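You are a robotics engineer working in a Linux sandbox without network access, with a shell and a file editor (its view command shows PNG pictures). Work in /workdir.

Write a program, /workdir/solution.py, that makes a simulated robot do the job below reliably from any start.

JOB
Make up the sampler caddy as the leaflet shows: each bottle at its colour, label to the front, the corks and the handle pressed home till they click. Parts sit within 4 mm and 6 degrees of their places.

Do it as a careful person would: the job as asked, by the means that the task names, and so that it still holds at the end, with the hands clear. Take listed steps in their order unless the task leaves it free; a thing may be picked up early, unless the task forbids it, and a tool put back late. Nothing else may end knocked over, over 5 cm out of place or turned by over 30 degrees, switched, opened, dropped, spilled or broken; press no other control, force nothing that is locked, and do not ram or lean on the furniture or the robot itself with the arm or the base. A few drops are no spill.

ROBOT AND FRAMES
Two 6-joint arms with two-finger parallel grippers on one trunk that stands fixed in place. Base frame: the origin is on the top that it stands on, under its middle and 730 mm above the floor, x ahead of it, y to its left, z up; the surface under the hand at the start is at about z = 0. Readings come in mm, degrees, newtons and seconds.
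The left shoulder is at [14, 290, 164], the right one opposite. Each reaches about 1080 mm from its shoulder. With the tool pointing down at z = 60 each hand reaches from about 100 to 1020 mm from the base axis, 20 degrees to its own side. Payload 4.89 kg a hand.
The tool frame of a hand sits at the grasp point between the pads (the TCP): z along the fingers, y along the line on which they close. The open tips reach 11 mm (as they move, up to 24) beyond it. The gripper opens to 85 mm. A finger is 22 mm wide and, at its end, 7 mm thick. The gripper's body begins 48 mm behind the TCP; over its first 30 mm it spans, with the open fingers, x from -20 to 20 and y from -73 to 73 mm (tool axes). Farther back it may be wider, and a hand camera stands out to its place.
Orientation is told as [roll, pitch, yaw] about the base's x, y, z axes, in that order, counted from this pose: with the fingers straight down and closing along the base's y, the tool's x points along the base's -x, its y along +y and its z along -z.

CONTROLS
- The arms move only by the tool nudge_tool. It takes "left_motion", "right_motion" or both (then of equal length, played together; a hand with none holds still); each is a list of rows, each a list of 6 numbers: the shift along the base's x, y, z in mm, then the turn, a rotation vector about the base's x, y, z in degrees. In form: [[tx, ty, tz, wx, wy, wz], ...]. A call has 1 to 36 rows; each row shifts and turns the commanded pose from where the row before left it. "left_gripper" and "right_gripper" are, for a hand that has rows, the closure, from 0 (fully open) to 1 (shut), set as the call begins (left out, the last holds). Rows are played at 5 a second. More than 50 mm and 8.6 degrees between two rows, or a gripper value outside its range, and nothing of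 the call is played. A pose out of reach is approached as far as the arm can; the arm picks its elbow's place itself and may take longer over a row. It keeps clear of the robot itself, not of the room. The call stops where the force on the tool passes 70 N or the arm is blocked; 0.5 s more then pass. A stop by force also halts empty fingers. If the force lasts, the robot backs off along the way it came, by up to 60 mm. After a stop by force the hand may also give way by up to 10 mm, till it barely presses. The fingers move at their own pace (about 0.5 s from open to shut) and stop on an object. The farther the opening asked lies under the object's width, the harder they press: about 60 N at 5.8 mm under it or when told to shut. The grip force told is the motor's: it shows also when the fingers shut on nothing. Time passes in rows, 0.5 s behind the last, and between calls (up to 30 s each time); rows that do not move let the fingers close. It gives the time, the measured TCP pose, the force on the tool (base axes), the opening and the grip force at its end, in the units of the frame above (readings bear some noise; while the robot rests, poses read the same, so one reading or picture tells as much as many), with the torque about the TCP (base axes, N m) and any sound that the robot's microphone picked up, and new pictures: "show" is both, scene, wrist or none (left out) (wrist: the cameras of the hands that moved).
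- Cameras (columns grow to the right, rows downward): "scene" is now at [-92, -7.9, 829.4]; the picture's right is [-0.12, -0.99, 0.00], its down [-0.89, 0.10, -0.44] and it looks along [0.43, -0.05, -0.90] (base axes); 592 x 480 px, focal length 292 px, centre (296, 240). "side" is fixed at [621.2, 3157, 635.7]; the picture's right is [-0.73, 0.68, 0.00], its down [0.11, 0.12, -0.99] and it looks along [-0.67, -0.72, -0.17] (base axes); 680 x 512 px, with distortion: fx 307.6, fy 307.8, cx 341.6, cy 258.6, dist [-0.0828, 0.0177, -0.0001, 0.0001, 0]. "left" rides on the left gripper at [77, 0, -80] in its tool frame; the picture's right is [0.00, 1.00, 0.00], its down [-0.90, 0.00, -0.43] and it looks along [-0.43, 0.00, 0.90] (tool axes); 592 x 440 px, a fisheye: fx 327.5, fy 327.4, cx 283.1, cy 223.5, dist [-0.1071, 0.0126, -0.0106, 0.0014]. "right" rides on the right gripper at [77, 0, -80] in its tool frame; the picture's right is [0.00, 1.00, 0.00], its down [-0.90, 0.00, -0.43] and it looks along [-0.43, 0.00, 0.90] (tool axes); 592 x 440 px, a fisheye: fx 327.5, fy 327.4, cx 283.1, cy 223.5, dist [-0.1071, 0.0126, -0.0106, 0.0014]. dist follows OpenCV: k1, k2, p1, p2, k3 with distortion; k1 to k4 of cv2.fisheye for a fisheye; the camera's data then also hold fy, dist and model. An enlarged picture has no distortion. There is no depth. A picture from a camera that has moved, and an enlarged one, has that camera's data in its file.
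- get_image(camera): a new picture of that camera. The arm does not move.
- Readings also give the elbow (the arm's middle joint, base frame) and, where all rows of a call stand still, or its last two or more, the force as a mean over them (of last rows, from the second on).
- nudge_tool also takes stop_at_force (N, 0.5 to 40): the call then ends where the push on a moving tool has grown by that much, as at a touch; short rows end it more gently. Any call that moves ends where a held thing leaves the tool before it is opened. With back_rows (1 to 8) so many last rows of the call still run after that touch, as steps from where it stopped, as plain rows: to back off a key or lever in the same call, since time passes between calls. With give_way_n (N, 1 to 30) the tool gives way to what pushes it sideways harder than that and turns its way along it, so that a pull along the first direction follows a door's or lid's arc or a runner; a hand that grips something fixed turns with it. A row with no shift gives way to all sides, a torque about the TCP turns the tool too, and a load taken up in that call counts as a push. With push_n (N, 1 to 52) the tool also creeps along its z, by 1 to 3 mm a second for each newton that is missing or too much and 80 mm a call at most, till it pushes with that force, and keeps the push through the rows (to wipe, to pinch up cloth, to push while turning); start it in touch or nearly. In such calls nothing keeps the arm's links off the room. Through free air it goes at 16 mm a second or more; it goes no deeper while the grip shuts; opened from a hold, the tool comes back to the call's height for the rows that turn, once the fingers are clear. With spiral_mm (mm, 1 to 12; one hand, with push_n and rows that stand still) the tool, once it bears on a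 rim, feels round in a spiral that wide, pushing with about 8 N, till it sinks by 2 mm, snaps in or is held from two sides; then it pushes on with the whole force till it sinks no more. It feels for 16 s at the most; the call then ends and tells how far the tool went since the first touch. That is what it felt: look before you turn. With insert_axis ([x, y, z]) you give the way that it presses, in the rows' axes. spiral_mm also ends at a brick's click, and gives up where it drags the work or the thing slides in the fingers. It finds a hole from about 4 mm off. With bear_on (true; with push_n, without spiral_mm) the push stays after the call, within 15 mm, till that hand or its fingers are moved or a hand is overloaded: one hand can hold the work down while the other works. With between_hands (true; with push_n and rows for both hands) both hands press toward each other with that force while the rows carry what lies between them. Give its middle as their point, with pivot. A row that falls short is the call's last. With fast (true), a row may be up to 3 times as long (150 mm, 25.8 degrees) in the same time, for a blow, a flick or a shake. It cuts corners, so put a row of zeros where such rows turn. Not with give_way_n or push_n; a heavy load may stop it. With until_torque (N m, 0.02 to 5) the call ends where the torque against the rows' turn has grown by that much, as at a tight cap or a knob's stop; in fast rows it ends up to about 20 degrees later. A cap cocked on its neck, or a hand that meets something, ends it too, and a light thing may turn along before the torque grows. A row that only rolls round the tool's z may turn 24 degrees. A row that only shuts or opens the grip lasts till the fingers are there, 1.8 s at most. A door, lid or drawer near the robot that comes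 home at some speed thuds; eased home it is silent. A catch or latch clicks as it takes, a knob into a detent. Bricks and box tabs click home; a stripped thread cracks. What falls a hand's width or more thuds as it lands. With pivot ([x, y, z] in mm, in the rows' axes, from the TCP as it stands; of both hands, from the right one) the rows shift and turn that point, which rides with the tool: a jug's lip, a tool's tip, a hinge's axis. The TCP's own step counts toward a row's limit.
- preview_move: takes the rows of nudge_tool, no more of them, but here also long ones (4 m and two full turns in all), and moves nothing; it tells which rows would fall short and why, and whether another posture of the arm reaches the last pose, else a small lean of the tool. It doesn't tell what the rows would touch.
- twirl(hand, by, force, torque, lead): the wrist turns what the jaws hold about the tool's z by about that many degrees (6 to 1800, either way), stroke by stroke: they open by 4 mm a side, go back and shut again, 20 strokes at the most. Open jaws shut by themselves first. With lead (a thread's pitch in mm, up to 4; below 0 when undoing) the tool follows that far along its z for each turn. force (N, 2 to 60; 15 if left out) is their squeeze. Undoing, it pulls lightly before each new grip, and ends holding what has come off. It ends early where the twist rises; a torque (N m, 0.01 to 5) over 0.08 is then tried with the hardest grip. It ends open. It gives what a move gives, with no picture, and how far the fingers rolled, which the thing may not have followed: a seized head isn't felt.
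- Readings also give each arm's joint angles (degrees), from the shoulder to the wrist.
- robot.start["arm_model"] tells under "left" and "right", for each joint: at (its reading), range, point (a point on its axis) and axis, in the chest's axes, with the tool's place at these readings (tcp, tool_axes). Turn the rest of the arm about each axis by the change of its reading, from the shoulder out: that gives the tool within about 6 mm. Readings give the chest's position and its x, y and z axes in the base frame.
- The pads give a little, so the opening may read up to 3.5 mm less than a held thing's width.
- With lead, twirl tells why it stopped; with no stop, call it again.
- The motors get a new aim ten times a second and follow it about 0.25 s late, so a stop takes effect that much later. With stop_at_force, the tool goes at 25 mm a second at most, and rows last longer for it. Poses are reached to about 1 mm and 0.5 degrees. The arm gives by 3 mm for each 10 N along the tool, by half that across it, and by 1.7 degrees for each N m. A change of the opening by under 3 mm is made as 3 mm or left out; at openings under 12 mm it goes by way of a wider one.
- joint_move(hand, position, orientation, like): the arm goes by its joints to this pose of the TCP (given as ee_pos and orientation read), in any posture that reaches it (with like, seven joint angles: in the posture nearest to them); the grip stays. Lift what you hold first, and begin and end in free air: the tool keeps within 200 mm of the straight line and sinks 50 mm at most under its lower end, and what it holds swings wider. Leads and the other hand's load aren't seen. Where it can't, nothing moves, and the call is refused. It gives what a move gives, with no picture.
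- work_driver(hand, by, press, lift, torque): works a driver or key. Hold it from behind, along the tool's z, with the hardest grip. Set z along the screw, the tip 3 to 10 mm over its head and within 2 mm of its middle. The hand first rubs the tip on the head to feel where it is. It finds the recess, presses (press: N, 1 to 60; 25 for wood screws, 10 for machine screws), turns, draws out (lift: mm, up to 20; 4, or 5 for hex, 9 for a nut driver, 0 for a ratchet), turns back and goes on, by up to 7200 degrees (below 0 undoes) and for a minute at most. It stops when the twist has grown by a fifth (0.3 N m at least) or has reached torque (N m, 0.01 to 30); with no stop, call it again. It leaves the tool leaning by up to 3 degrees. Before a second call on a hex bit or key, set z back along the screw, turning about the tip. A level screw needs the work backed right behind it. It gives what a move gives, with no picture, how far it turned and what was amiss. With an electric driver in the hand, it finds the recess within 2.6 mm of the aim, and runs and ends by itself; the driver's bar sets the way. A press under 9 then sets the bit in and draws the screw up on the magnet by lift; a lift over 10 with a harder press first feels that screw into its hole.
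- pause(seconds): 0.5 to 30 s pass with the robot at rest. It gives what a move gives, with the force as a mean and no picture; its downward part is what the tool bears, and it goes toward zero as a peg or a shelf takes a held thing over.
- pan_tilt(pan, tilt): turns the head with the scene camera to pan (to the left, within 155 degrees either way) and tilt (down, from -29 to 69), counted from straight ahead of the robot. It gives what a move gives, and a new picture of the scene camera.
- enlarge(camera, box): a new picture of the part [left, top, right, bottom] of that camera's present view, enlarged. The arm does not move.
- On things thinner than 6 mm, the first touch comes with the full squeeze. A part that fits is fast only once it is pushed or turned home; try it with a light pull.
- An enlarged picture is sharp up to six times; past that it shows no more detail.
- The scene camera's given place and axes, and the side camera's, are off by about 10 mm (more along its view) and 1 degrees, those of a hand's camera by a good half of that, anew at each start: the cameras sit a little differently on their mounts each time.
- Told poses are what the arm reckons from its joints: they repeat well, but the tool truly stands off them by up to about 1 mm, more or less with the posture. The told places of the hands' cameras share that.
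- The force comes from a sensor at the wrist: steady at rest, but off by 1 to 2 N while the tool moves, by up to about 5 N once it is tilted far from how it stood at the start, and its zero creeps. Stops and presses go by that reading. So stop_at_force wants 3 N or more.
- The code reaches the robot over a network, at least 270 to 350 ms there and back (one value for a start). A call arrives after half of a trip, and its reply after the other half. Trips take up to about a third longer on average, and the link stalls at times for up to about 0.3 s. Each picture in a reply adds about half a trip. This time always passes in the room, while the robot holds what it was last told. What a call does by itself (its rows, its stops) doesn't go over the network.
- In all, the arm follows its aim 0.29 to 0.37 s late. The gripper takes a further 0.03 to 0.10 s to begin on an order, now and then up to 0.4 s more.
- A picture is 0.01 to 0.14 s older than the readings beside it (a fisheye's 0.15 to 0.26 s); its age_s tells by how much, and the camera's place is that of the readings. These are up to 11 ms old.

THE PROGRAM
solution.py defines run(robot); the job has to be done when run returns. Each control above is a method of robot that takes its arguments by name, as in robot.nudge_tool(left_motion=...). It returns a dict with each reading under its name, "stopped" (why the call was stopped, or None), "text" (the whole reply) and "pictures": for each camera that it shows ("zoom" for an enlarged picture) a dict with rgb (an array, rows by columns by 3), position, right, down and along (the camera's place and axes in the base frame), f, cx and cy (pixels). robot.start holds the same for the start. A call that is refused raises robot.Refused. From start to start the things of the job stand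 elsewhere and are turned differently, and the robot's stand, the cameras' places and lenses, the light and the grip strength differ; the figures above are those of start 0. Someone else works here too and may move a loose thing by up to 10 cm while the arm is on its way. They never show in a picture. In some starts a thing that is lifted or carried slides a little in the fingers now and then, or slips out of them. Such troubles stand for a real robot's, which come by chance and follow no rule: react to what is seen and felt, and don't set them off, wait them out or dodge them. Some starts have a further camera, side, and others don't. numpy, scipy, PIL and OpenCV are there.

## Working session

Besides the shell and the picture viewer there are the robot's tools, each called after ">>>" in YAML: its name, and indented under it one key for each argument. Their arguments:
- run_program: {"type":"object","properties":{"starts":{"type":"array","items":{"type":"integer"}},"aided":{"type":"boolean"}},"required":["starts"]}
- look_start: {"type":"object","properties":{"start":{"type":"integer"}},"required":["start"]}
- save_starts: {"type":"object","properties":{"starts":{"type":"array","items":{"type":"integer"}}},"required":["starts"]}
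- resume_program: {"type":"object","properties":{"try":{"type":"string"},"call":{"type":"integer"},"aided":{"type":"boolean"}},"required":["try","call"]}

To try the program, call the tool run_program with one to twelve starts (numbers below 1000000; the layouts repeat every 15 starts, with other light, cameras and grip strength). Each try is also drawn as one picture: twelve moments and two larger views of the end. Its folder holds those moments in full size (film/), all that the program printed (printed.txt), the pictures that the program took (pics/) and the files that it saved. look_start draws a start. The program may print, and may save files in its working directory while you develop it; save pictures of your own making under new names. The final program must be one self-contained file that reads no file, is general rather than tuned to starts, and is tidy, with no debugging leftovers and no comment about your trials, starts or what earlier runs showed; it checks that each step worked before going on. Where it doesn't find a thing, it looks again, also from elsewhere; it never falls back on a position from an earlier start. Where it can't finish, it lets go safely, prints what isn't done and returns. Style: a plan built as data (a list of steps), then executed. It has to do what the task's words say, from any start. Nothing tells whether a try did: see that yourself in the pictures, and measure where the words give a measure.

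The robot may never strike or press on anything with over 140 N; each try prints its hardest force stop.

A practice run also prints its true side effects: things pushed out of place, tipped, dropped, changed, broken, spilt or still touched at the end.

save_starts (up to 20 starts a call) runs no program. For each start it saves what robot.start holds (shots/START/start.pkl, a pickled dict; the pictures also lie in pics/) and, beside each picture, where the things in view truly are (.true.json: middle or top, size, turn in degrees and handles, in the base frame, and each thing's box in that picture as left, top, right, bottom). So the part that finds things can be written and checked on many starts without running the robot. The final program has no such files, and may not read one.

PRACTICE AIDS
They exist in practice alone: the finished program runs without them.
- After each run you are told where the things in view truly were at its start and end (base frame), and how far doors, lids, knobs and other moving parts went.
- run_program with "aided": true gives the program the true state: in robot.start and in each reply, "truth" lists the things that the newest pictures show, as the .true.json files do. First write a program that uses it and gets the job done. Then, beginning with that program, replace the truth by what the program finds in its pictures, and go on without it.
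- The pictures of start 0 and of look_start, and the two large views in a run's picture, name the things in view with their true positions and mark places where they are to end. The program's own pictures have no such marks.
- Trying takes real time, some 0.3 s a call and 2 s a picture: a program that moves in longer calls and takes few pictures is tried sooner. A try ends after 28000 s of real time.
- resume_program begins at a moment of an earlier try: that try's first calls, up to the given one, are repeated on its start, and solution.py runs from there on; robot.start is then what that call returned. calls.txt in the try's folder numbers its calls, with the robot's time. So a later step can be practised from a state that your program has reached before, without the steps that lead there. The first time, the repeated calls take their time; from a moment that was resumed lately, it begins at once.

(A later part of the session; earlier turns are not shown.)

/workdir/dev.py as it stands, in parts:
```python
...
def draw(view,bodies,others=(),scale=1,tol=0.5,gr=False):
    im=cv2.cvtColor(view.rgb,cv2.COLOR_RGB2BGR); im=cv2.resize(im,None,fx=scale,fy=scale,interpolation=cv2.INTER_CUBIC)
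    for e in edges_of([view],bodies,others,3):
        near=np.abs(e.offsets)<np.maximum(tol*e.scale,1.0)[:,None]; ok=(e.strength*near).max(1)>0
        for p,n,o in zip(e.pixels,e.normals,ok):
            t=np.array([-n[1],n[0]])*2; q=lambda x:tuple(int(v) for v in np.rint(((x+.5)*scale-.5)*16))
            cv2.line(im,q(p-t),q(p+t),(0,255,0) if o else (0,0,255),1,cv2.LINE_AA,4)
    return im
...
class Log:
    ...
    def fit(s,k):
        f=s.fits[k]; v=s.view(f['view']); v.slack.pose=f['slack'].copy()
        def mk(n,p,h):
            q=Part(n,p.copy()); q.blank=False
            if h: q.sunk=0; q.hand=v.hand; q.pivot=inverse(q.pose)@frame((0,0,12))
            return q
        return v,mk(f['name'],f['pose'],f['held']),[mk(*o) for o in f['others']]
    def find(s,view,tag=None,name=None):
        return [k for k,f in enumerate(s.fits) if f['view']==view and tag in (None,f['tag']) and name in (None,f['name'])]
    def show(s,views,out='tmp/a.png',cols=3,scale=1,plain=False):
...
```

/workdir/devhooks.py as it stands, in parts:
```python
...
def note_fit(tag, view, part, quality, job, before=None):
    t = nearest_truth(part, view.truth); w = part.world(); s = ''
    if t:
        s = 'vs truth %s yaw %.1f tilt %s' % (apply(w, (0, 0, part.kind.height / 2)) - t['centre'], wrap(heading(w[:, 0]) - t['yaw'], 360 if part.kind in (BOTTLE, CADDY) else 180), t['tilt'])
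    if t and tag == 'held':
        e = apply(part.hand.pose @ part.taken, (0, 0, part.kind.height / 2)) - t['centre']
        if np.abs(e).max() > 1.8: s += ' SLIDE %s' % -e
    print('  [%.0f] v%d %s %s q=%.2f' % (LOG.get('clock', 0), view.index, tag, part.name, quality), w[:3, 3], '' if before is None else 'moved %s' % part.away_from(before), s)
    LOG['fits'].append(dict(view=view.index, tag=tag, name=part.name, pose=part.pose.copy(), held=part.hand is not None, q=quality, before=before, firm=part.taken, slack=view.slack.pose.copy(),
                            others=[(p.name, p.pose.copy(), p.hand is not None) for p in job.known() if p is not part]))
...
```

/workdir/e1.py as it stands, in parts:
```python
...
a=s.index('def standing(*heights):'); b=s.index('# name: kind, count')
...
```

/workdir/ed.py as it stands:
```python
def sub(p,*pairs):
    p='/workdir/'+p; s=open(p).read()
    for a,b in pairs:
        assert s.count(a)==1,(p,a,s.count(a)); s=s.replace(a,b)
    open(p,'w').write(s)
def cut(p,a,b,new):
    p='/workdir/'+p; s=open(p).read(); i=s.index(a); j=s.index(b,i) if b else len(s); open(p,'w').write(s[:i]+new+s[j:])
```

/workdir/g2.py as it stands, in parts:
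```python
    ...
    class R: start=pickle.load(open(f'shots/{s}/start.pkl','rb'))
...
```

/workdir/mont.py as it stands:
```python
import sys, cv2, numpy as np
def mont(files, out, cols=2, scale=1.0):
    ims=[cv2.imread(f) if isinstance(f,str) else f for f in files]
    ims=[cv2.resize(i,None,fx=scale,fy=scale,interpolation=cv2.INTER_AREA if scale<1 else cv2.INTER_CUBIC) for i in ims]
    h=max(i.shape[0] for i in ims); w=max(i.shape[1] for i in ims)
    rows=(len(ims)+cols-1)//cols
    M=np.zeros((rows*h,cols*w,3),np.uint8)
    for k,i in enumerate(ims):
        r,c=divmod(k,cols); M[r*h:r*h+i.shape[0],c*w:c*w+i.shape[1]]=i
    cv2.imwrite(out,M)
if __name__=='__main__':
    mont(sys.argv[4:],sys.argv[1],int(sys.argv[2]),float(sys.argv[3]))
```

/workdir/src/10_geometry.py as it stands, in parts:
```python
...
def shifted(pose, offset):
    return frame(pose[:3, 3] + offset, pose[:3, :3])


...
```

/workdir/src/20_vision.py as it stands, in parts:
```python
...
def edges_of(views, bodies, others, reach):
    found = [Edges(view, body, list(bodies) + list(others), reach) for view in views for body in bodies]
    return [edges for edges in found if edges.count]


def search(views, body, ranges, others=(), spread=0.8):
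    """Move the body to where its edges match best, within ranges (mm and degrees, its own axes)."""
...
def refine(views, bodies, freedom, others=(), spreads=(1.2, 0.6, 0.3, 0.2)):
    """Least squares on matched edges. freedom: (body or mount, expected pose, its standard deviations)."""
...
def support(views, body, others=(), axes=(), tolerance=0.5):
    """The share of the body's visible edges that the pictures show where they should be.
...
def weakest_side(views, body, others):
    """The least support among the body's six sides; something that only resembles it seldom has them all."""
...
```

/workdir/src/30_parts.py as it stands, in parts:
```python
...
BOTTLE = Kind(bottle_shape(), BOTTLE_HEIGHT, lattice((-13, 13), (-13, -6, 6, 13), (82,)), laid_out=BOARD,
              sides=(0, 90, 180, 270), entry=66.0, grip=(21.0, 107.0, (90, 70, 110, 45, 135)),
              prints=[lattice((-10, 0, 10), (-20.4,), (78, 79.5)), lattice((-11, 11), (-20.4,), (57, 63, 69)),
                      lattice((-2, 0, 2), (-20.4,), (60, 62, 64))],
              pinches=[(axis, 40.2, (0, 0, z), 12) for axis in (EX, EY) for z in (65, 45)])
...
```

```bash
cd /workdir && n=$(grep -n "fit the handle" runs/016_start62/full.txt | head -1 | cut -d: -f1); sed -n "$((n-75)),$((n+25))p" runs/016_start62/full.txt | grep -v '     fits\|NEW PLACE\|PREVIEW' | sed 's/  */ /g; s/vs truth/vt/' | cut -c1-170
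```

```text
 depth 0.9 [0.3 1. 1.8]
 [709] v70 track caddy q=0.86 [321.12 -92.23 0.02] moved [ 0.51 0.32 -0.01 0.01 0. -0.12] vt [0.11 0.81 0.02] yaw -0.2 tilt 0
 tint 0.82
 touch 0.5 []
 push 22 0.2 []
 push 38 -0.4 []
 [720] left at [ 309.6 -113.8 179.5] off [ 0.3 0.1 -10.32 0.05 0.09 -0.1 ] f [-2.8 3.8 52. ] w 0.0 {'heard': 'snap'}
 push 52 -1.3 ['snap']
 [722] left at [ 308.3 -110.9 193.5] off [ 0.6 -1.35 7.33 -0.26 -0.43 -0.1 ] f [ 1.3 -0.1 0.9] w 0.0 {}
choose cork 0.7 left 28.6 lean 15 15 [333.29 -71.99 129.81]
 [734] v71 rest cork q=1.00 [264.65 318.68 9.39] moved [ 0.39 -0.22 0.02 -0. -0. 0. ] vt [ 0.65 -0.32 -0.11] yaw -89.9 tilt 0
 grasp error [ 0.11 0.45 -0.25 0.03 -0.1 -0.1 ] 28.9 52.6 [-0.1 0. 1.4]
 [747] v72 held cork q=0.85 [ 359.7 -134.77 171.82] moved [ 0.14 0.04 0.13 0.04 -0.04 0.02] vt [0.65 0.22 0.32] yaw 89.8 tilt 0
 [747] v72 track caddy q=0.88 [320.89 -92.94 0.01] moved [-0.73 -0.16 -0.01 -0.01 0. 0.13] vt [-0.12 0.1 0.01] yaw -0.0 tilt 0
 [753] v73 held cork q=0.96 [333.44 -73.01 157.53] moved [ 0.11 0.09 -0.19 0.05 -0.14 0.03] vt [ 0.42 -0.01 1.03] yaw 89.8 tilt 0
 depth 0.8 [1. 0.3 2.1]
 [764] v74 track caddy q=0.92 [321.17 -93.16 0.02] moved [-0.04 -0.36 0.01 -0. 0. -0.01] vt [ 0.16 -0.12 0.02] yaw -0.1 tilt 0
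 tint 1.00
 touch 0.5 []
 push 22 -0.0 []
 [774] left at [332.7 -73.8 179.7] off [ 0. -0.1 -5.56 0.05 0.09 0. ] f [-3.2 3.3 38. ] w 0.0 {'heard': 'snap'}
 push 38 -1.1 ['snap']
 [777] left at [332.4 -71.6 196.6] off [ 0.89 -1.24 4.21 -0.02 -0.22 -0.2 ] f [1.4 0.1 0.1] w 0.0 {}
choose cork 0.02 left 28.6 lean 0 0 [357.6 -32.54 129.78]
 [788] v75 rest cork q=0.96 [275.87 183.03 9.38] moved [-0.47 -0.17 0.02 0. 0. 0. ] vt [-0.13 0.03 -0.12] yaw 73.7 tilt 0
 grasp error [ 0.1 -0.66 -0.89 -0.1 -0. -0.24] 27.9 53.2 [0.7 0.4 1.4]
 [800] v76 held cork q=0.93 [310.99 -3.95 171.16] moved [ 0.08 0.09 0.22 0.03 -0.07 0. ] vt [0.06 0.11 0.66] yaw 74.0 tilt 0
 [800] v76 track caddy q=0.74 [321.07 -93.03 0.03] moved [0.06 0.16 0.01 0. 0. 0.02] vt [0.06 0.01 0.03] yaw -0.0 tilt 0
 [805] v77 held cork q=0.96 [358.03 -32.6 156.09] moved [ 0.01 0. -0.03 0.06 -0.15 -0. ] vt [0.13 0.48 0.59] yaw 74.0 tilt 0
 depth 0.9 [ 1. -0.3 2.3]
 [818] v78 track caddy q=0.92 [320.79 -92.91 0.03] moved [-0.04 0.29 -0. 0. 0. -0.07] vt [-0.21 0.13 0.03] yaw -0.1 tilt 0
 tint 1.00
 touch 0.3 []
 push 22 0.0 []
 push 38 -0.1 []
 [828] left at [357.7 -33.1 179.5] off [ 0.2 -0.4 -10.14 0.19 0.12 -0.1 ] f [-2.9 3.9 50.6] w 0.0 {'heard': 'snap'}
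 push 52 -1.3 ['snap']
 [831] left at [356.8 -31.1 194.5] off [ 0.47 -1.18 6.29 -0.4 -0.46 0.3 ] f [2.1 0.3 0.1] w 0.0 {}
choose handle 0.93 left 19.8 lean 15 15 [320.78 -92.84 99.33]
 [842] v79 rest handle q=0.88 [ 394.39 -396.04 8.54] moved [-0.15 0.54 -0.01 0. -0. 0.08] vt [ 0.42 -0.06 -0.21] yaw 0.1 tilt 0
 grasp error [-0.74 -0.19 0.66 -0.06 0.28 0.09] 19.9 52.5 [ 2.8 -1. 1.4]
 [855] v81 roll handle q=0.00 [388.88 -87.73 172.44] moved [-0.04 -0.05 -0.03 0.03 0.01 0.11] vt [ 0.54 0.15 -0.31] yaw -0.2 tilt 0
 [855] v80 held handle q=0.48 [389.33 -87.68 172.45] moved [-0.18 -0.32 -0.08 0.1 -0.06 0.07] vt [ 0.91 0.16 -0.3 ] yaw -0.1 tilt 0
 [855] v80 track caddy q=0.51 [321.01 -92.62 0.02] moved [ 0.36 -0.03 -0.01 0. -0. -0.02] vt [0. 0.43 0.02] yaw -0.1 tilt 0
 spot caddy 0.060 [321.26 -93.06 55.91] [ 1. -0.09] vt [ 0.26 -0.06 -0.09]
 spot caddy 0.086 [321.27 -93.07 55.93] [ 1. -0.07] vt [ 0.27 -0.07 -0.07]
 spot caddy 0.069 [320.87 -93.09 57.44] [1. 1.44] vt [-0.13 -0.09 1.44]
 [904] v89 inspect caddy q=0.43 [320.87 -93.09 1.44] vt [-0.13 -0.09 1.44] yaw -0.2 tilt 0
 spot caddy 0.062 [321.21 -92.4 55.85] [ 1. -0.15] vt [ 0.21 0.6 -0.15]
 spot caddy 0.089 [321.22 -92.38 55.64] [ 1. -0.36] vt [ 0.22 0.62 -0.36]
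 spot caddy 0.044 [321.37 -91.94 61.14] [1. 5.14] vt [0.37 1.06 5.14]
 [960] v99 inspect caddy q=0.30 [321.37 -91.94 5.14] vt [0.37 1.06 5.14] yaw -0.0 tilt 0
 odds caddy [0.4 0.03]
 [970] v100 rest caddy q=0.73 [320.34 -92.47 -0.02] moved [ 0.26 0.78 -0.02 0. 0. 0.07] vt [-0.66 0.53 -0.02] yaw -0.1 tilt 0
 side 0 0.70 0.42
 [970] v100 front caddy q=0.00 [320.34 -92.47 -0.02] vt [-0.66 0.53 -0.02] yaw -0.1 tilt 0
 [982] v102 roll handle q=0.00 [388.1 -86.44 172.8 ] moved [ 0.08 0.1 -0.01 -0.06 0.15 0.08] vt [1.12 0.73 0.05] yaw -0.2 tilt 0
 [982] v101 held handle q=0.47 [388.34 -86.12 172.75] moved [-0.11 0. -0.01 -0.05 0.03 -0.09] vt [ 1.33 0.93 -0. ] yaw -0.1 tilt 0
 [982] v101 track caddy q=0.53 [321.02 -92.56 -0.02] moved [ 0.27 -0.64 -0.01 0. -0. 0.05] vt [ 0.03 0.43 -0.02] yaw -0.0 tilt 0
 spot caddy 0.056 [321.25 -93.16 56.15] [1. 0.15] vt [ 0.25 -0.16 0.15]
 spot caddy 0.086 [321.25 -93.15 56.43] [1. 0.43] vt [ 0.25 -0.15 0.43]
 spot caddy 0.056 [320.08 -93.59 60.03] [1. 4.03] vt [-0.92 -0.59 4.03]
 [1032] v110 inspect caddy q=0.30 [320.08 -93.59 4.03] vt [-0.92 -0.59 4.03] yaw -0.2 tilt 0
 spot caddy 0.080 [320.67 -92.47 56.17] [1. 0.17] vt [-0.33 0.53 0.17]
 spot caddy 0.089 [320.67 -92.48 56.25] [1. 0.25] vt [-0.33 0.52 0.25]
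 spot caddy 0.051 [320.82 -93.18 58.65] [1. 2.65] vt [-0.18 -0.18 2.65]
 [1089] v120 inspect caddy q=0.28 [320.82 -93.18 2.65] vt [-0.18 -0.18 2.65] yaw -0.1 tilt 0
fit the handle at 0 mm: the caddy cannot be found
 set down handle [ 394.39 -396.04 8.54] [np.float64(0.0)]
 [1105] v122 roll handle q=0.00 [ 394.19 -396.71 43.83] moved [ 0.13 0.11 -0.06 -0. 0.21 0.19] vt [0.47 0.32 0.08] yaw -0.1 tilt 0
 [1105] v121 held handle q=0.83 [ 394.57 -396.69 44.41] moved [ 0.89 0.18 -0.46 0.3 -0.19 0.05] vt [ 0.58 -0.01 0.66] yaw 0.2 tilt 0
 down at [ 0.14 -0.63 0.78 0.13 -0.01 0.05] [1. 0.1 2.5]
 spot caddy 0.123 [320.94 -92.83 55.42] [ 1. -0.58] vt [-0.06 0.17 -0.58]
 spot caddy 0.128 [320.98 -92.76 55.4 ] [ 1. -0.6] vt [-0.02 0.24 -0.6 ]
 spot caddy 0.136 [321.09 -92.91 56.9 ] [1. 0.9] vt [0.09 0.09 0.9 ]
 [1167] v130 inspect caddy q=0.25 [321.09 -92.91 0.9 ] vt [0.09 0.09 0.9 ] yaw -0.0 tilt 0
 spot caddy 0.088 [321.22 -92.36 56.11] [1. 0.11] vt [0.22 0.64 0.11]
 spot caddy 0.114 [321.22 -92.34 56.2 ] [1. 0.2] vt [0.22 0.66 0.2 ]
 spot caddy 0.136 [321.15 -92.69 56.46] [1. 0.46] vt [0.15 0.31 0.46]
 [1229] v140 inspect caddy q=0.21 [321.15 -92.69 0.46] vt [0.15 0.31 0.46] yaw -0.0 tilt 0
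fit the handle at 0 mm: the caddy cannot be found
 spot caddy 0.124 [320.89 -92.64 55.54] [ 1. -0.46] vt [-0.11 0.36 -0.46]
 spot caddy 0.127 [320.91 -92.6 55.48] [ 1. -0.52] vt [-0.09 0.4 -0.52]
 spot caddy 0.137 [320.9 -92.68 56.81] [1. 0.81] vt [-0.1 0.32 0.81]
 [1279] v148 inspect caddy q=0.17 [320.9 -92.68 0.81] vt [-0.1 0.32 0.81] yaw -0.0 tilt 0
 spot caddy 0.075 [321.15 -92.67 55.88] [ 1. -0.12] vt [ 0.15 0.33 -0.12]
 spot caddy 0.094 [321.15 -92.56 55.74] [ 1. -0.26] vt [ 0.15 0.44 -0.26]
 spot caddy 0.120 [321.05 -92.48 56.49] [1. 0.49] vt [0.05 0.52 0.49]
 [1341] v158 inspect caddy q=0.15 [321.05 -92.48 0.49] vt [0.05 0.52 0.49] yaw -0.0 tilt 0
fit the handle at 0 mm: the caddy cannot be found
```

```bash
cd /workdir && cat dev.py && sed -n 95,233p src/20_vision.py
```

```text
import pickle, glob, sys, os
from mont import mont
for _f in sorted(glob.glob('/workdir/src/*.py')):
    exec(compile(open(_f).read(),_f,'exec'))
np.set_printoptions(precision=2,suppress=True,linewidth=170)
note_error=lambda *a:''
class FakeHand:
    def __init__(s,pose,opening=85,mount=None): s.pose,s.opening,s.mount=pose,opening,mount or Body()
def logview(l,mount=None):
    return View(l['pic'],FakeHand(frame(l['p'],l['R']),l.get('w',85),mount))
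def draw(view,bodies,others=(),scale=1,tol=0.5,gr=False):
    im=cv2.cvtColor(view.rgb,cv2.COLOR_RGB2BGR); im=cv2.resize(im,None,fx=scale,fy=scale,interpolation=cv2.INTER_CUBIC)
    for e in edges_of([view],bodies,others,3):
        near=np.abs(e.offsets)<np.maximum(tol*e.scale,1.0)[:,None]; ok=(e.strength*near).max(1)>0
        for p,n,o in zip(e.pixels,e.normals,ok):
            t=np.array([-n[1],n[0]])*2; q=lambda x:tuple(int(v) for v in np.rint(((x+.5)*scale-.5)*16))
            cv2.line(im,q(p-t),q(p+t),(0,255,0) if o else (0,0,255),1,cv2.LINE_AA,4)
    return im
def measure(views,build,dims,bodies,freedom,free_dims,others=(),spreads=(2,1.5,1,.7,.5,.3,.2,.15,.15),sig=3.):
    """fit dims of a shape together with poses"""
    memo=[]; orig=Shape.pieces; state={'k':0}
    def pieces(self,length):
        if state['k']>=len(memo): memo.append(orig(self,length))
        state['k']+=1; return memo[state['k']-1]
    def make(d):
        state['k']=0; Shape.pieces=pieces
        try: return build(**d)
        finally: Shape.pieces=orig
    d0=dict(dims); dims=dict(dims)
    prior=np.r_[np.concatenate([1/np.square(s) for _,_,s in freedom]),np.full(len(free_dims),1/sig**2)]
    for spread in spreads:
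        sh=make(dims)
        for b in bodies: b.shape=sh
        alts=[make({**dims,k:dims[k]+.05}) for k in free_dims]
        found=edges_of(views,bodies,others,3*spread+1); slopes=[]
        for e in found:
            parts=[e.jacobian(b) for b,_,_ in freedom]; pl=e.view.place(e.body); eye=inverse(pl)[:3,3]
            ex=[((a.outline(eye)[e.index]-e.points)*20*(e.slope@pl[:3,:3])).sum(1)[:,None] for a in alts]
            slopes.append(np.hstack([np.zeros((e.count,6)) if p is None else p for p in parts]+ex))
        away=np.r_[np.concatenate([b.away_from(x) for b,x,_ in freedom]),[dims[k]-d0[k] for k in free_dims]]
        step=np.zeros(len(prior))
        for _ in range(8):
            N=np.diag(prior); pull=-prior*away
            for e,s in zip(found,slopes):
                o,w=e.match(s@step,spread); w=w/(.36+(.15*e.scale)**2); N+=s.T@(s*w[:,None]); pull+=s.T@(w*o)
            step=np.linalg.solve(N,pull)
        for k,(b,_,_) in enumerate(freedom): b.step(step[6*k:6*k+6])
        for k,s in zip(free_dims,step[6*len(freedom):]): dims[k]+=s
    sd=np.sqrt(np.diag(np.linalg.inv(N)))[6*len(freedom):]
    print('  '.join(f'{k}={dims[k]:.2f}({s:.2f})' for k,s in zip(free_dims,sd)))
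    for b in bodies: b.shape=make(dims)
    return dims
def kind_of(name):
    return dict(caddy=CADDY, divider=DIVIDER, yoke=YOKE, cork=CORK, handle=HANDLE, bottle=BOTTLE)[name.split()[-1]]
class Log:
    def __init__(s,run):
        s.dir=glob.glob(f'/workdir/runs/{run:03d}_*')[0] if isinstance(run,int) else f'/workdir/runs/{run}'; s.log=pickle.load(open(s.dir+'/log.pkl','rb')); s.fits=s.log['fits']; s.n=len(s.log['views'])
    def view(s,i,mount=None):
        l=s.log['views'][i]; pic={**l['pic'],'rgb':cv2.imdecode(l['pic']['rgb'],1)}
        v=View(pic,FakeHand(l['tool'],l['w'],mount or Body(pose=l['mount'].copy()))); v.truth=l['truth']; v.index=i; return v
    def fit(s,k):
        f=s.fits[k]; v=s.view(f['view']); v.slack.pose=f['slack'].copy()
        def mk(n,p,h):
            q=Part(n,p.copy()); q.blank=False
            if h: q.sunk=0; q.hand=v.hand; q.pivot=inverse(q.pose)@frame((0,0,12))
            return q
        return v,mk(f['name'],f['pose'],f['held']),[mk(*o) for o in f['others']]
    def find(s,view,tag=None,name=None):
        return [k for k,f in enumerate(s.fits) if f['view']==view and tag in (None,f['tag']) and name in (None,f['name'])]
    def show(s,views,out='tmp/a.png',cols=3,scale=1,plain=False):
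        ims=[]
        for i in views:
            ks=s.find(i); v=s.view(i); im=cv2.cvtColor(v.rgb,cv2.COLOR_RGB2BGR)
            if ks and not plain:
                fs=[s.fit(k) for k in ks]; v=fs[-1][0]; bodies=list({p.name:p for _,p,_ in fs}.values())
                im=draw(v,bodies,[o for o in fs[-1][2] if not any(o.name==b.name and np.allclose(o.pose,b.pose,atol=12) for b in bodies)])
            cv2.putText(im,str(i),(5,22),0,.8,(255,255,255),2); ims.append(im)
        mont(ims,out,cols,scale)
        values = cv2.remap(image, flat[..., 0], flat[..., 1], cv2.INTER_LINEAR, borderMode=cv2.BORDER_REPLICATE)
        return values.reshape(pixels.shape[:-1] + image.shape[2:])


class Edges:
    """The visible edges of one body in one view, with the picture's contrast across each of them."""

    def __init__(self, view, body, others, reach):
        self.view, self.body = view, body
        shape, place = body.shape, view.place(body)
        points, seen = view.visible(body, others)
        self.index, self.points = np.flatnonzero(seen), points[seen]
        self.count = len(self.index)
        if not self.count:
            return
        local = apply(place, self.points)
        self.pixels = view.lens.pixels(local)
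        span = view.lens.pixels(apply(place, self.points + shape.spans[seen])) - self.pixels
        self.normals = unit(span[:, ::-1] * [1, -1])
        slope = [((view.lens.pixels(local + 0.1 * e) - self.pixels) * self.normals).sum(1) * 10 for e in np.eye(3)]
        self.slope, self.local = np.column_stack(slope), local
        self.scale = np.linalg.norm(self.slope, axis=1)
        self.reach = int(np.clip(np.ceil(reach * np.median(self.scale)), 4, 110))
        across = np.arange(-self.reach - 1, self.reach + 2)
        grid = (self.pixels[:, None, None] + np.linspace(-1, 1, 7)[None, :, None, None] * span[:, None, None]
                + across[None, None, :, None] * self.normals[:, None, None])
        profile = view.sample(view.log, grid).mean(1)
        self.contrast = np.linalg.norm(profile[:, 2:] - profile[:, :-2], axis=2) / 2
        self.find_peaks()

    def find_peaks(self):
        left, middle, right = self.contrast[:, :-2], self.contrast[:, 1:-1], self.contrast[:, 2:]
        floor = max(0.008, 2.2 * np.percentile(self.contrast, 30))
        peak = (middle >= left) & (middle > right) & (middle > floor)
        fine = 0.5 * (left - right) / np.minimum(left - 2 * middle + right, -1e-9)
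        self.offsets = np.arange(1 - self.reach, self.reach) + np.clip(fine, -0.5, 0.5)
        self.strength = np.where(peak, middle / (middle + 3 * floor), 0)

    def jacobian(self, block):
        """Pixels across each edge for each mm and degree of a block's pose; None if they don't follow it."""
        view = self.view
        if block is self.body:
            slope = self.slope @ (view.place(block) @ block.pivot)[:3, :3]
            return np.c_[slope, np.radians(np.cross(apply(inverse(block.pivot), self.points), slope))]
        if block is view.mount or (block is view.slack and self.body.hand is None):
            return -np.c_[self.slope, np.radians(np.cross(self.local, self.slope))]
        return None

    def match(self, expected, spread):
        """Each edge's likeliest place near the expected offset, and how far it is to be trusted."""
        sigma = np.maximum(spread * self.scale, 0.7)[:, None]
        weights = self.strength * np.exp(-0.5 * ((self.offsets - expected[:, None]) / sigma) ** 2)
        rows, best = np.arange(self.count), weights.argmax(1)
        return self.offsets[rows, best], weights[rows, best]

    def shown(self, tolerance):
        """From 0 to 1, how clearly the picture has each edge within tolerance (mm) of its place."""
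        near = np.abs(self.offsets) < np.maximum(tolerance * self.scale, 1.0)[:, None]
        return np.minimum((self.strength * near).max(1) / 0.4, 1)

    def score_table(self, spread):
        sigma = max(spread * np.median(self.scale), 0.8)
        table, width = np.zeros_like(self.strength), int(2.5 * sigma)
        padded = np.pad(self.strength, ((0, 0), (width, width)))
        for k in range(2 * width + 1):
            table = np.maximum(table, padded[:, k:k + table.shape[1]] * np.exp(-0.5 * ((k - width) / sigma) ** 2))
        return np.pad(table, ((0, 0), (1, 1)))


def edges_of(views, bodies, others, reach):
    found = [Edges(view, body, list(bodies) + list(others), reach) for view in views for body in bodies]
    return [edges for edges in found if edges.count]


def search(views, body, ranges, others=(), spread=0.8):
    """Move the body to where its edges match best, within ranges (mm and degrees, its own axes)."""
    ranges = np.array(ranges, float)
    lever = np.abs(apply(inverse(body.pivot), body.shape.points)).max()
    found = edges_of(views, [body], others, ranges[:3].max() * 1.2 + np.radians(ranges[3:].max()) * lever + 2)
    if not found:
        return
    random, best = np.random.default_rng(0), np.zeros((1, 6))
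    for share, width, count in ((1, 2, 6000), (0.25, 1.4, 3000), (0.08, 1, 2000)):
        steps = best[random.integers(len(best), size=count)] + random.uniform(-1, 1, (count, 6)) * ranges * share
        steps = np.clip(np.vstack([best, steps]), -ranges, ranges)
        scores = np.zeros(len(steps))
        for edges in found:
            table = edges.score_table(spread * width)
            column = np.rint(steps @ edges.jacobian(body).T).astype(int) + edges.reach
            scores += table[np.arange(edges.count), np.clip(column, 0, 2 * edges.reach)].sum(1)
        best = steps[np.argsort(-scores)[:20]]
    body.step(best[0])


def refine(views, bodies, freedom, others=(), spreads=(1.2, 0.6, 0.3, 0.2)):
    """Least squares on matched edges. freedom: (body or mount, expected pose, its standard deviations)."""
    prior = np.concatenate([1 / np.square(sigma) for _, _, sigma in freedom])
    for spread in spreads:
        found = edges_of(views, bodies, others, 3 * spread + 1)
        slopes = []
        for edges in found:
            parts = [edges.jacobian(block) for block, _, _ in freedom]
            slopes.append(np.hstack([np.zeros((edges.count, 6)) if part is None else part for part in parts]))
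        away = np.concatenate([block.away_from(expected) for block, expected, _ in freedom])
        step = np.zeros(len(prior))
        for _ in range(6):
            normal, pull = np.diag(prior), -prior * away
            for edges, slope in zip(found, slopes):
                offsets, weights = edges.match(slope @ step, spread)
                weights = weights / (0.6 ** 2 + (0.25 * edges.scale) ** 2)
                normal += slope.T @ (slope * weights[:, None])
                pull += slope.T @ (weights * offsets)
            step = np.linalg.solve(normal, pull)
        for k, (block, _, _) in enumerate(freedom):
            block.step(step[6 * k:6 * k + 6])


def support(views, body, others=(), axes=(), tolerance=0.5):
    """The share of the body's visible edges that the pictures show where they should be.

    With axes (0 to 5: shifts, then turns), it is the least share among the edges that pin down each of them.
    """
    hits, weights = [np.zeros(1)], [np.full((1, len(axes) + 1), 1e-6)]
    for edges in edges_of(views, [body], others, 4):
        hits.append(edges.shown(tolerance))
        weights.append(np.c_[np.ones(edges.count), edges.jacobian(body)[:, list(axes)] ** 2])
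    hits, weights = np.concatenate(hits), np.vstack(weights)
    return float((hits @ weights / weights.sum(0)).min() * min(len(hits) / 8, 1))


def weakest_side(views, body, others):
    """The least support among the body's six sides; something that only resembles it seldom has them all."""
    found = edges_of(views, [body], others, 4)
    if not found:
        return 0.0
    points, hits = np.vstack([edges.points for edges in found]), np.concatenate([edges.shown(0.7) for edges in found])
    outward = (2 * points - points.max(0) - points.min(0)) / (np.ptp(points, axis=0) + 1e-6)
    sides = np.square(np.maximum(np.c_[outward, -outward], 0))
    return float(((hits @ sides + 0.3) / (sides.sum(0) + 1)).min())
```

```bash
cd /workdir && sed -n 1,94p src/20_vision.py && python3 -c "
from dev import *
L=Log('016_start62'); L.show([80,34,78,89],cols=2)
" && for r in runs/016_*; do echo $r $(grep "track caddy" $r/full.txt | sed 's/.*q=\([0-9.]*\).*/\1/' | sort -n | head -5 | tr '\n' ' ') tint $(grep "  tint" $r/full.txt | awk '{print $2}' | sort -n | head -4 | tr '\n' ' ') held $(grep " held " $r/full.txt | grep 'q=' | sed 's/.*held \(...\).*q=\([0-9.]*\).*/\2\1/' | sort -n | head -4 | tr '\n' ' ') rest $(grep " rest " $r/full.txt | sed 's/.*rest \(...\).*q=\([0-9.]*\).*/\2\1/' | sort -n | head -3 | tr '\n' ' '); done
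```

```text
# ---------------------------------------------------------------- pictures and model fitting

CAMERA_LEAN = 25.46
CAMERA = frame((77.0, 0.0, -80.0), turn(EY, -CAMERA_LEAN) @ turn(EZ, 90))


def fingertip(opening):
    """How far the finger tips reach beyond the TCP at this opening."""
    return float(np.interp(opening, [0, 20, 30, 42, 55, 70, 85], [24.0, 23.8, 23.0, 21.6, 19.4, 15.8, 11.0]))


def gripper_shape(opening):
    shape, tip = Shape(1), fingertip(opening)
    for side in (-1, 1):
        inner = side * opening / 2
        shape.solid((-11.5, inner, tip - 38), (11.5, inner + side * 8, tip))
        shape.solid((-9, inner + side * 7, tip - 45), (9, inner + side * 15, tip - 8))
        shape.solid((-18, inner + side * 2, -70), (18, inner + side * 31, tip - 34))
    shape.solid((-20, -40, -110), (20, 40, -48))
    return shape


class Lens:
    """Maps between pixels and the camera's frame, for the fisheye and for enlarged pictures."""

    def __init__(self, picture):
        self.size = np.array(picture["rgb"].shape[1::-1])
        self.focal = np.array([picture["f"], picture.get("fy", picture["f"])])
        self.centre = np.array([picture["cx"], picture["cy"]])
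        self.fisheye = picture["dist"] if picture.get("model") == "fisheye" else None

    def bend(self, angle):
        return angle * np.polyval(np.r_[self.fisheye[::-1], 1], angle ** 2)

    def pixels(self, points):
        if self.fisheye is None:
            return points[..., :2] / np.maximum(points[..., 2:], 1.0) * self.focal + self.centre
        radius = np.linalg.norm(points[..., :2], axis=-1, keepdims=True) + 1e-9
        angle = np.minimum(np.arctan2(radius, points[..., 2:]), 1.4)
        return points[..., :2] / radius * self.bend(angle) * self.focal + self.centre

    def inside(self, pixels, border=3):
        good = ((pixels > border) & (pixels < self.size - 1 - border)).all(-1)
        if self.fisheye is not None:
            good &= np.linalg.norm(pixels - self.centre, axis=-1) < 300
        return good


class Sight:
    """What a hand's camera sees from a pose of the tool. slack takes up the arm's own error in that posture."""

    def __init__(self, hand, tool, lens):
        self.hand, self.mount, self.slack = hand, hand.mount, Body()
        self.tool, self.lens, self.gripper = tool, lens, gripper_shape(hand.opening)

    def camera(self):
        return self.tool @ CAMERA @ self.slack.pose @ self.mount.pose

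    def place(self, body):
        """The body's pose in the camera's frame."""
        return inverse(self.camera() if body.hand is None else CAMERA @ self.mount.pose) @ body.pose

    def clear(self, points, others=(), own=None):
        """Which points (camera frame) are in the picture and hidden by nothing."""
        mount = CAMERA @ self.mount.pose
        good = self.lens.inside(self.lens.pixels(points)) & (points[:, 2] > 20)
        good &= ~self.gripper.hides(mount[:3, 3], apply(mount, points), 0.5)
        for other in others:
            if other is not own:
                back = inverse(self.place(other))
                good[good] = ~other.shape.hides(back[:3, 3], apply(back, points[good]), other.shape.fringe)
        return good

    def visible(self, body, others):
        """The body's edge points, and which of them can be seen."""
        shape, place = body.shape, self.place(body)
        eye = inverse(place)[:3, 3]
        points = shape.outline(eye)
        seen = ~shape.hides(eye, points) & (points[:, 2] >= body.sunk) & self.clear(apply(place, points), others, body)
        seen &= ~shape.facing.any(1) | ((unit(eye - points) * shape.facing).sum(1) > 0.12) & (not body.blank)
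        return points, seen & (np.linalg.norm(np.cross(unit(eye - points), unit(shape.spans)), axis=1) > 0.15)


class View(Sight):
    """A picture that a hand's camera has taken."""

    def __init__(self, picture, hand):
        super().__init__(hand, hand.pose, Lens(picture))
        self.rgb = picture["rgb"]
        self.log = cv2.GaussianBlur(np.log(self.rgb.astype(np.float32) + 25), (0, 0), 0.7)

    def sample(self, image, pixels):
        flat = pixels.reshape(-1, pixels.shape[-2], 2).astype(np.float32)
runs/016_start16 0.84 0.84 0.85 0.85 0.86 tint 0.54 0.75 0.75 0.76 held 0.63han 0.65lem 0.70han 0.77cor rest 0.69lem 0.78mel 0.80ani
runs/016_start18 0.82 0.82 0.83 0.85 0.85 tint 0.62 0.71 0.74 0.95 held 0.57lem 0.63cor 0.64han 0.72han rest 0.71lem 0.71mel 0.79ani
runs/016_start23 0.85 0.88 0.89 0.89 0.90 tint 0.48 0.48 0.60 0.73 held 0.50han 0.58han 0.66ani 0.72mel rest 0.74ani 0.78mel 0.81lem
runs/016_start29 0.77 0.77 0.80 0.80 0.81 tint 0.61 0.71 0.77 0.79 held 0.52han 0.56han 0.58mel 0.70yok rest 0.75pis 0.76ani 0.78lem
runs/016_start57 0.75 0.78 0.78 0.82 0.84 tint 0.37 0.47 0.57 0.75 held 0.51lem 0.54han 0.57han 0.58div rest 0.74ani 0.75lem 0.77pis
runs/016_start58 0.82 0.83 0.83 0.86 0.87 tint 0.64 0.72 0.77 0.78 held 0.52han 0.59han 0.76lem 0.83cor rest 0.75ani 0.75lem 0.78mel
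runs/016_start62 0.51 0.53 0.62 0.74 0.81 tint 0.06 0.35 0.45 0.55 held 0.47han 0.48han 0.60ani 0.60pis rest 0.68ani 0.68mel 0.70lem
runs/016_start64 0.81 0.82 0.86 0.86 0.87 tint 0.31 0.57 0.66 0.68 held 0.55han 0.58han 0.59han 0.76han rest 0.68lem 0.75ani 0.82pis
runs/016_start66 0.69 0.77 0.79 0.79 0.83 tint 0.56 0.63 0.80 0.90 held 0.64mel 0.65cor 0.66lem 0.67han rest 0.66lem 0.76mel 0.80ani
runs/016_start67 0.69 0.74 0.74 0.74 0.75 tint 0.48 0.52 0.52 0.62 held 0.54mel 0.61cor 0.63ani 0.63cor rest 0.65pis 0.70ani 0.76lem
```

View /workdir/tmp/a.png

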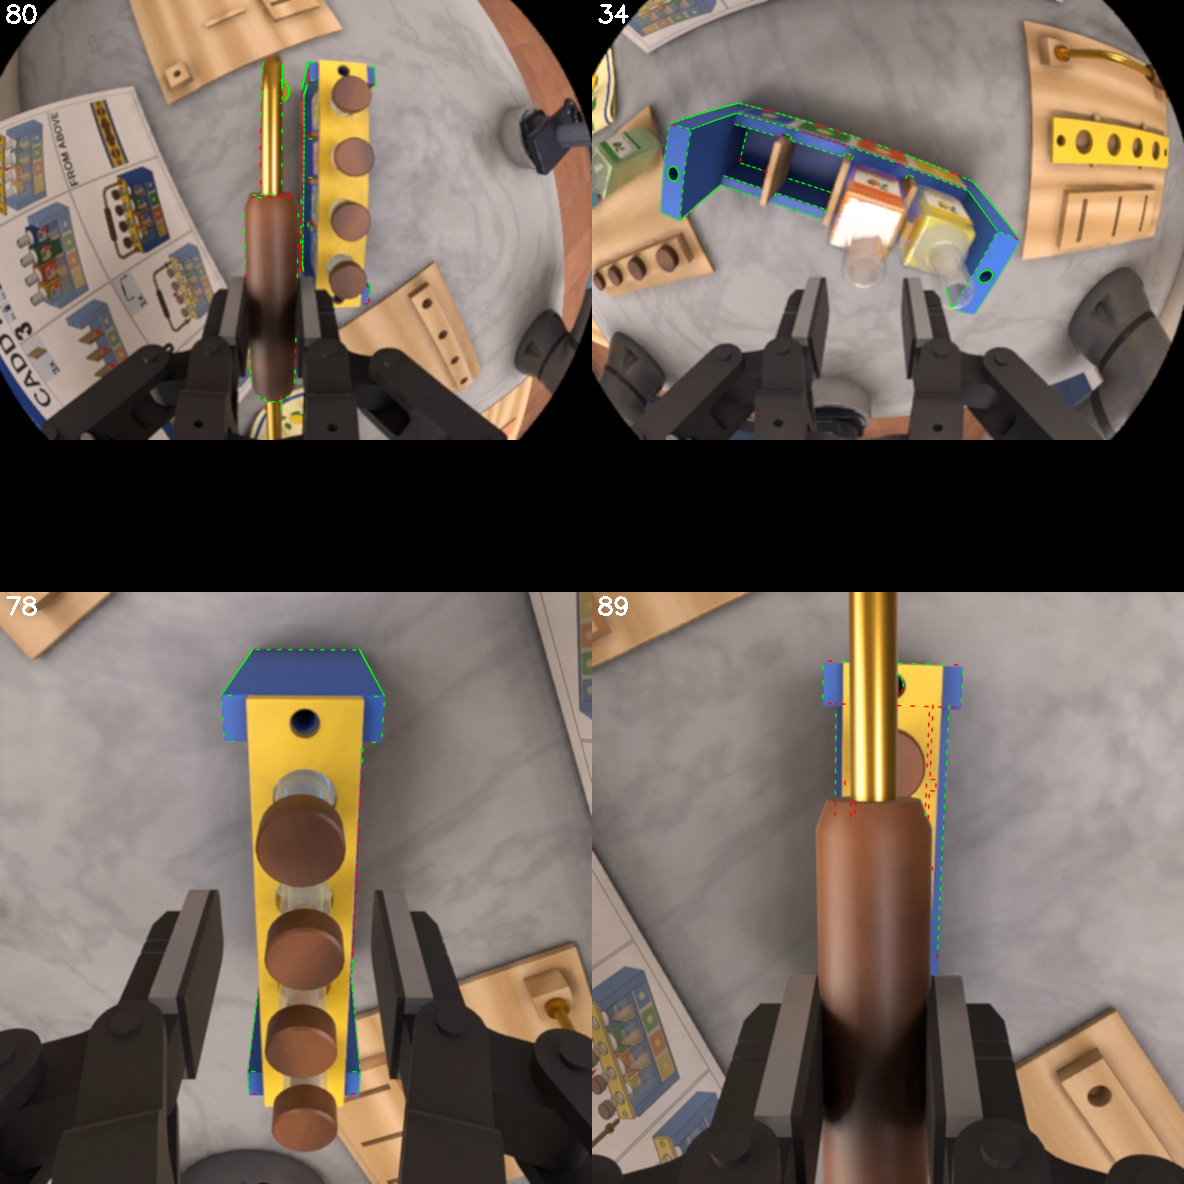

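```bash
cd /workdir && cat > k1.py <<'EOF'
from dev import *
L=Log('016_start62')
for i in (80,101,76):
    v,c,o=L.fit(L.find(i,'track')[0])
    y=[p for p in o if p.name=='yoke'][0]
    print(i,support([v],c,o+[c]),support([v],y,o+[c],tolerance=1),[round(support([v],p,o+[c],tolerance=1.5),2) for p in o if p.name=='cork'])
    e=edges_of([v],[c],o,4)[0]; print(e.count,e.reach,np.percentile(e.contrast,30),np.median(e.scale))
    e=edges_of([v],[y],o+[c],4)[0]; print(e.count,e.reach,np.percentile(e.contrast,30),np.median(e.scale))
v,c,o=L.fit(L.find(80,'track')[0]); y=[p for p in o if p.name=='yoke'][0]
cv2.imwrite('tmp/a.png',draw(v,[c,y],o,scale=3,tol=1)[120:960,750:1250])
EOF
python3 k1.py
```

```text
80 0.49116686215303956 0.49852355018053884 [0.86, 1.0, 0.91, 0.91]
124 4 0.058313288 0.9508610917951307
112 5 0.04608239 1.1655677315875375
101 0.48791044655524307 0.5100119468534098 [0.8, 1.0, 0.88, 0.9]
125 4 0.06481656 0.9507464098022486
110 5 0.044708014 1.1627688725845813
76 0.7459695892612573 0.6710437057478389 [0.0, 0.0, 1.0, 0.99]
147 8 0.014144404 1.7947783216887854
80 11 0.011117987 2.5492203320225815
```

View /workdir/tmp/a.png

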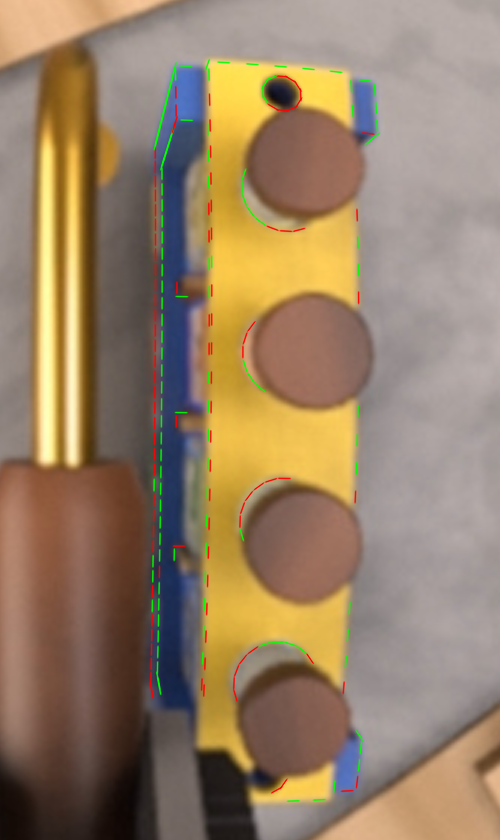

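```bash
cd /workdir && cat > k2.py <<'EOF'
from dev import *
for r in sorted(glob.glob('runs/016_*')):
    L=Log(r[5:]); F=[];G=[]
    for k,f in enumerate(L.fits[:110]):
        if f['tag'] in('track','rest','held'):
            v,c,o=L.fit(k); e=edges_of([v],[c],o,4); g=edges_of([v],[c],o,12)
            if e: F.append(2.2*np.percentile(e[0].contrast,30)); G.append(2.2*np.percentile(g[0].contrast,30))
    print(r,np.percentile(F,[5,50,80,95,100]).round(3).tolist(),np.percentile(G,[5,50,80,95,100]).round(3).tolist())
EOF
python3 k2.py
```

```text
runs/016_start16 [0.009, 0.028, 0.043, 0.079, 0.112] [0.008, 0.018, 0.028, 0.043, 0.064]
runs/016_start18 [0.005, 0.015, 0.033, 0.061, 0.081] [0.004, 0.01, 0.017, 0.03, 0.038]
runs/016_start23 [0.005, 0.016, 0.037, 0.055, 0.078] [0.004, 0.01, 0.019, 0.03, 0.045]
runs/016_start29 [0.004, 0.02, 0.035, 0.07, 0.099] [0.003, 0.011, 0.019, 0.037, 0.045]
runs/016_start57 [0.006, 0.017, 0.04, 0.071, 0.106] [0.005, 0.011, 0.021, 0.035, 0.058]
runs/016_start58 [0.005, 0.022, 0.037, 0.064, 0.11] [0.004, 0.013, 0.022, 0.033, 0.066]
runs/016_start62 [0.005, 0.023, 0.038, 0.064, 0.143] [0.004, 0.011, 0.019, 0.036, 0.082]
runs/016_start64 [0.006, 0.022, 0.036, 0.068, 0.092] [0.005, 0.013, 0.022, 0.034, 0.04]
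runs/016_start66 [0.005, 0.024, 0.042, 0.072, 0.127] [0.004, 0.013, 0.021, 0.048, 0.081]
runs/016_start67 [0.005, 0.023, 0.045, 0.084, 0.122] [0.004, 0.012, 0.024, 0.035, 0.098]
```

```bash
cd /workdir && python3 - <<'EOF'
from ed import *
sub('src/20_vision.py',('floor = max(0.008, 2.2 * np.percentile(self.contrast, 30))','floor = np.clip(2.2 * np.percentile(self.contrast, 30), *GRAIN)'),
('CAMERA_LEAN = 25.46\n','CAMERA_LEAN, GRAIN = 25.46, (0.008, 0.04)\n'))
EOF
cat > k3.py <<'EOF'
import dev
from dev import *
rng=np.random.default_rng(0); R={}
for r in sorted(glob.glob('runs/016_*')):
    L=Log(r[5:])
    for k,f in enumerate(L.fits[:110]):
        if f['tag'] in('track','rest') and (f['tag']=='rest' or k%2==0 or f['q']<0.75):
            v,c,o=L.fit(k); p0=c.pose.copy(); a=rng.uniform(0,6.3); d=rng.uniform(20,60)*np.array([np.cos(a),np.sin(a),0])
            for cap in (9,0.05,0.03):
                dev.GRAIN=(0.008,cap); c.pose=p0; t=support([v],c,o)
                c.pose=shifted(p0,d); search([v],c,[6,6,0,0,0,4],o); refine([v],[c],[(c,c.pose,[3,3,.1,.03,.03,3])],o)
                R.setdefault((c.name.split()[-1],cap),[]).append((t,support([v],c,o)))
for k,x in sorted(R.items()):
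    x=np.array(x); print(k,len(x),'true',np.percentile(x[:,0],[0,5,50]),'false',np.percentile(x[:,1],[50,90,97,100]))
EOF
timeout 570 python3 k3.py
```

```text
('bottle', 0.03) 88 true [0.52 0.61 0.82] false [0.39 0.55 0.65 0.71]
('bottle', 0.05) 88 true [0.52 0.61 0.82] false [0.39 0.55 0.65 0.71]
('bottle', 9) 88 true [0.52 0.61 0.82] false [0.39 0.55 0.65 0.71]
('caddy', 0.03) 205 true [0.66 0.74 0.92] false [0.31 0.58 0.69 0.89]
('caddy', 0.05) 205 true [0.65 0.74 0.92] false [0.31 0.58 0.69 0.89]
('caddy', 9) 205 true [0.34 0.69 0.92] false [0.31 0.58 0.69 0.89]
('cork', 0.03) 40 true [0.98 0.99 1.  ] false [0.3  0.62 0.72 0.75]
('cork', 0.05) 40 true [0.98 0.99 1.  ] false [0.3  0.62 0.72 0.75]
('cork', 9) 40 true [0.98 0.99 1.  ] false [0.3  0.62 0.72 0.75]
('divider', 0.03) 30 true [0.85 0.87 0.95] false [0.38 0.8  0.86 0.9 ]
('divider', 0.05) 30 true [0.85 0.87 0.95] false [0.38 0.8  0.86 0.9 ]
('divider', 9) 30 true [0.85 0.87 0.95] false [0.38 0.8  0.86 0.9 ]
('handle', 0.03) 10 true [0.86 0.86 0.91] false [0.31 0.32 0.33 0.34]
('handle', 0.05) 10 true [0.86 0.86 0.9 ] false [0.31 0.32 0.33 0.34]
('handle', 9) 10 true [0.86 0.86 0.9 ] false [0.31 0.32 0.33 0.34]
('yoke', 0.03) 10 true [0.98 0.99 1.  ] false [0.32 0.84 0.85 0.85]
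('yoke', 0.05) 10 true [0.98 0.99 1.  ] false [0.32 0.84 0.85 0.85]
('yoke', 9) 10 true [0.98 0.99 1.  ] false [0.32 0.84 0.85 0.85]
```

```bash
cd /workdir && cat > k3.py <<'EOF'
import dev
from dev import *
rng=np.random.default_rng(0); R={}
for r in sorted(glob.glob('runs/016_*')):
    L=Log(r[5:])
    for k,f in enumerate(L.fits[:110]):
        if f['tag'] in('track','rest'):
            v,c,o=L.fit(k); p0=c.pose.copy(); a=rng.uniform(0,6.3); d=rng.uniform(20,50)*np.array([np.cos(a),np.sin(a),0])
            if k%2: d=p0[:3,int(c.name=='divider')]*rng.choice([-1,1])*rng.uniform(20,50)
            if c.kind is BOTTLE: c.blank=True
            M=lambda:[support([v],c,o),support([v],c,o,(0,1)),support([v],c,o,(0,1),0.8),weakest_side([v],c,o)]
            t=M()
            c.pose=shifted(p0,d); search([v],c,[6,6,0,0,0,4],o); refine([v],[c],[(c,c.pose,[3,3,.1,.03,.03,3])],o)
            R.setdefault(c.name.split()[-1]+'F'*(c.name=='caddy' and any(p.name=='yoke' and p.hand is None and p.pose[2,3]>100 for p in o)),[]).append((t,M()))
for k,x in sorted(R.items()):
    x=np.array(x)
    for m in range(4): print(k,m,len(x),'true',np.percentile(x[:,0,m],[0,5,50]),'false',np.percentile(x[:,1,m],[50,90,97,100]))
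EOF
timeout 570 python3 k3.py
```

```text
bottle 0 88 true [0.65 0.68 0.81] false [0.4  0.59 0.65 0.69]
bottle 1 88 true [0.53 0.66 0.81] false [0.33 0.5  0.58 0.65]
bottle 2 88 true [0.74 0.79 0.93] false [0.42 0.62 0.68 0.72]
bottle 3 88 true [0.46 0.56 0.77] false [0.17 0.41 0.52 0.56]
caddy 0 230 true [0.69 0.8  0.91] false [0.4  0.66 0.83 0.91]
caddy 1 230 true [0.   0.76 0.89] false [0.26 0.43 0.58 0.88]
caddy 2 230 true [0.   0.82 0.94] false [0.32 0.5  0.68 0.91]
caddy 3 230 true [0.3  0.55 0.85] false [0.19 0.39 0.59 0.82]
caddyF 0 112 true [0.62 0.69 0.92] false [0.3  0.5  0.57 0.69]
caddyF 1 112 true [0.52 0.67 0.89] false [0.19 0.31 0.37 0.4 ]
caddyF 2 112 true [0.54 0.7  0.93] false [0.24 0.35 0.4  0.44]
caddyF 3 112 true [0.2  0.38 0.82] false [0.13 0.25 0.29 0.37]
cork 0 40 true [0.98 0.99 1.  ] false [0.34 0.6  0.64 0.65]
cork 1 40 true [0.96 0.98 1.  ] false [0.14 0.49 0.56 0.58]
cork 2 40 true [0.96 0.98 1.  ] false [0.18 0.53 0.63 0.64]
cork 3 40 true [0.82 0.86 0.94] false [0.06 0.19 0.34 0.48]
divider 0 30 true [0.85 0.87 0.95] false [0.44 0.72 0.77 0.78]
divider 1 30 true [0.62 0.62 0.74] false [0.19 0.68 0.71 0.74]
divider 2 30 true [0.62 0.62 0.8 ] false [0.25 0.69 0.8  0.81]
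divider 3 30 true [0.77 0.84 0.88] false [0.18 0.48 0.55 0.58]
handle 0 10 true [0.86 0.86 0.9 ] false [0.35 0.46 0.47 0.47]
handle 1 10 true [0.76 0.77 0.82] false [0.26 0.34 0.42 0.45]
handle 2 10 true [0.82 0.84 0.89] false [0.34 0.44 0.5  0.53]
handle 3 10 true [0.61 0.65 0.83] false [0.14 0.22 0.26 0.28]
yoke 0 10 true [0.98 0.99 1.  ] false [0.34 0.65 0.78 0.83]
yoke 1 10 true [0.97 0.98 1.  ] false [0.15 0.48 0.71 0.81]
yoke 2 10 true [0.99 0.99 1.  ] false [0.24 0.57 0.77 0.85]
yoke 3 10 true [0.43 0.66 0.98] false [0.21 0.3  0.51 0.6 ]
```

```bash
cd /workdir && cat > k4.py <<'EOF'
from dev import *
ims=[]
for r in sorted(glob.glob('runs/016_*')):
    L=Log(r[5:])
    for k,f in enumerate(L.fits[:110]):
        if f['tag']=='track':
            v,c,o=L.fit(k); q=support([v],c,o,(0,1))
            if q<0.66:
                y=[p for p in o if p.name=='yoke' and p.hand is None and p.pose[2,3]>100]
                print(r,f['view'],round(q,2),round(support([v],c,o),2),[p.name for p in o if p.hand],[round(support([v],p,o+[c],(0,1),1.5),2) for p in y])
                if q<0.6: ims.append(draw(v,[c],o))
mont(ims,'tmp/a.png',3,0.7)
EOF
python3 k4.py
```

```text
runs/016_start23 32 0.0 1.0 ['melon bottle'] []
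runs/016_start62 62 0.52 0.76 [] [1.0]
runs/016_start64 56 0.61 0.62 [] [1.0]
runs/016_start66 37 0.65 0.69 [] []
runs/016_start67 23 0.6 0.85 [] []
runs/016_start67 47 0.59 0.76 ['yoke'] []
runs/016_start67 63 0.66 0.66 ['cork'] [0.92]
runs/016_start67 67 0.64 0.66 ['handle'] [0.9]
```

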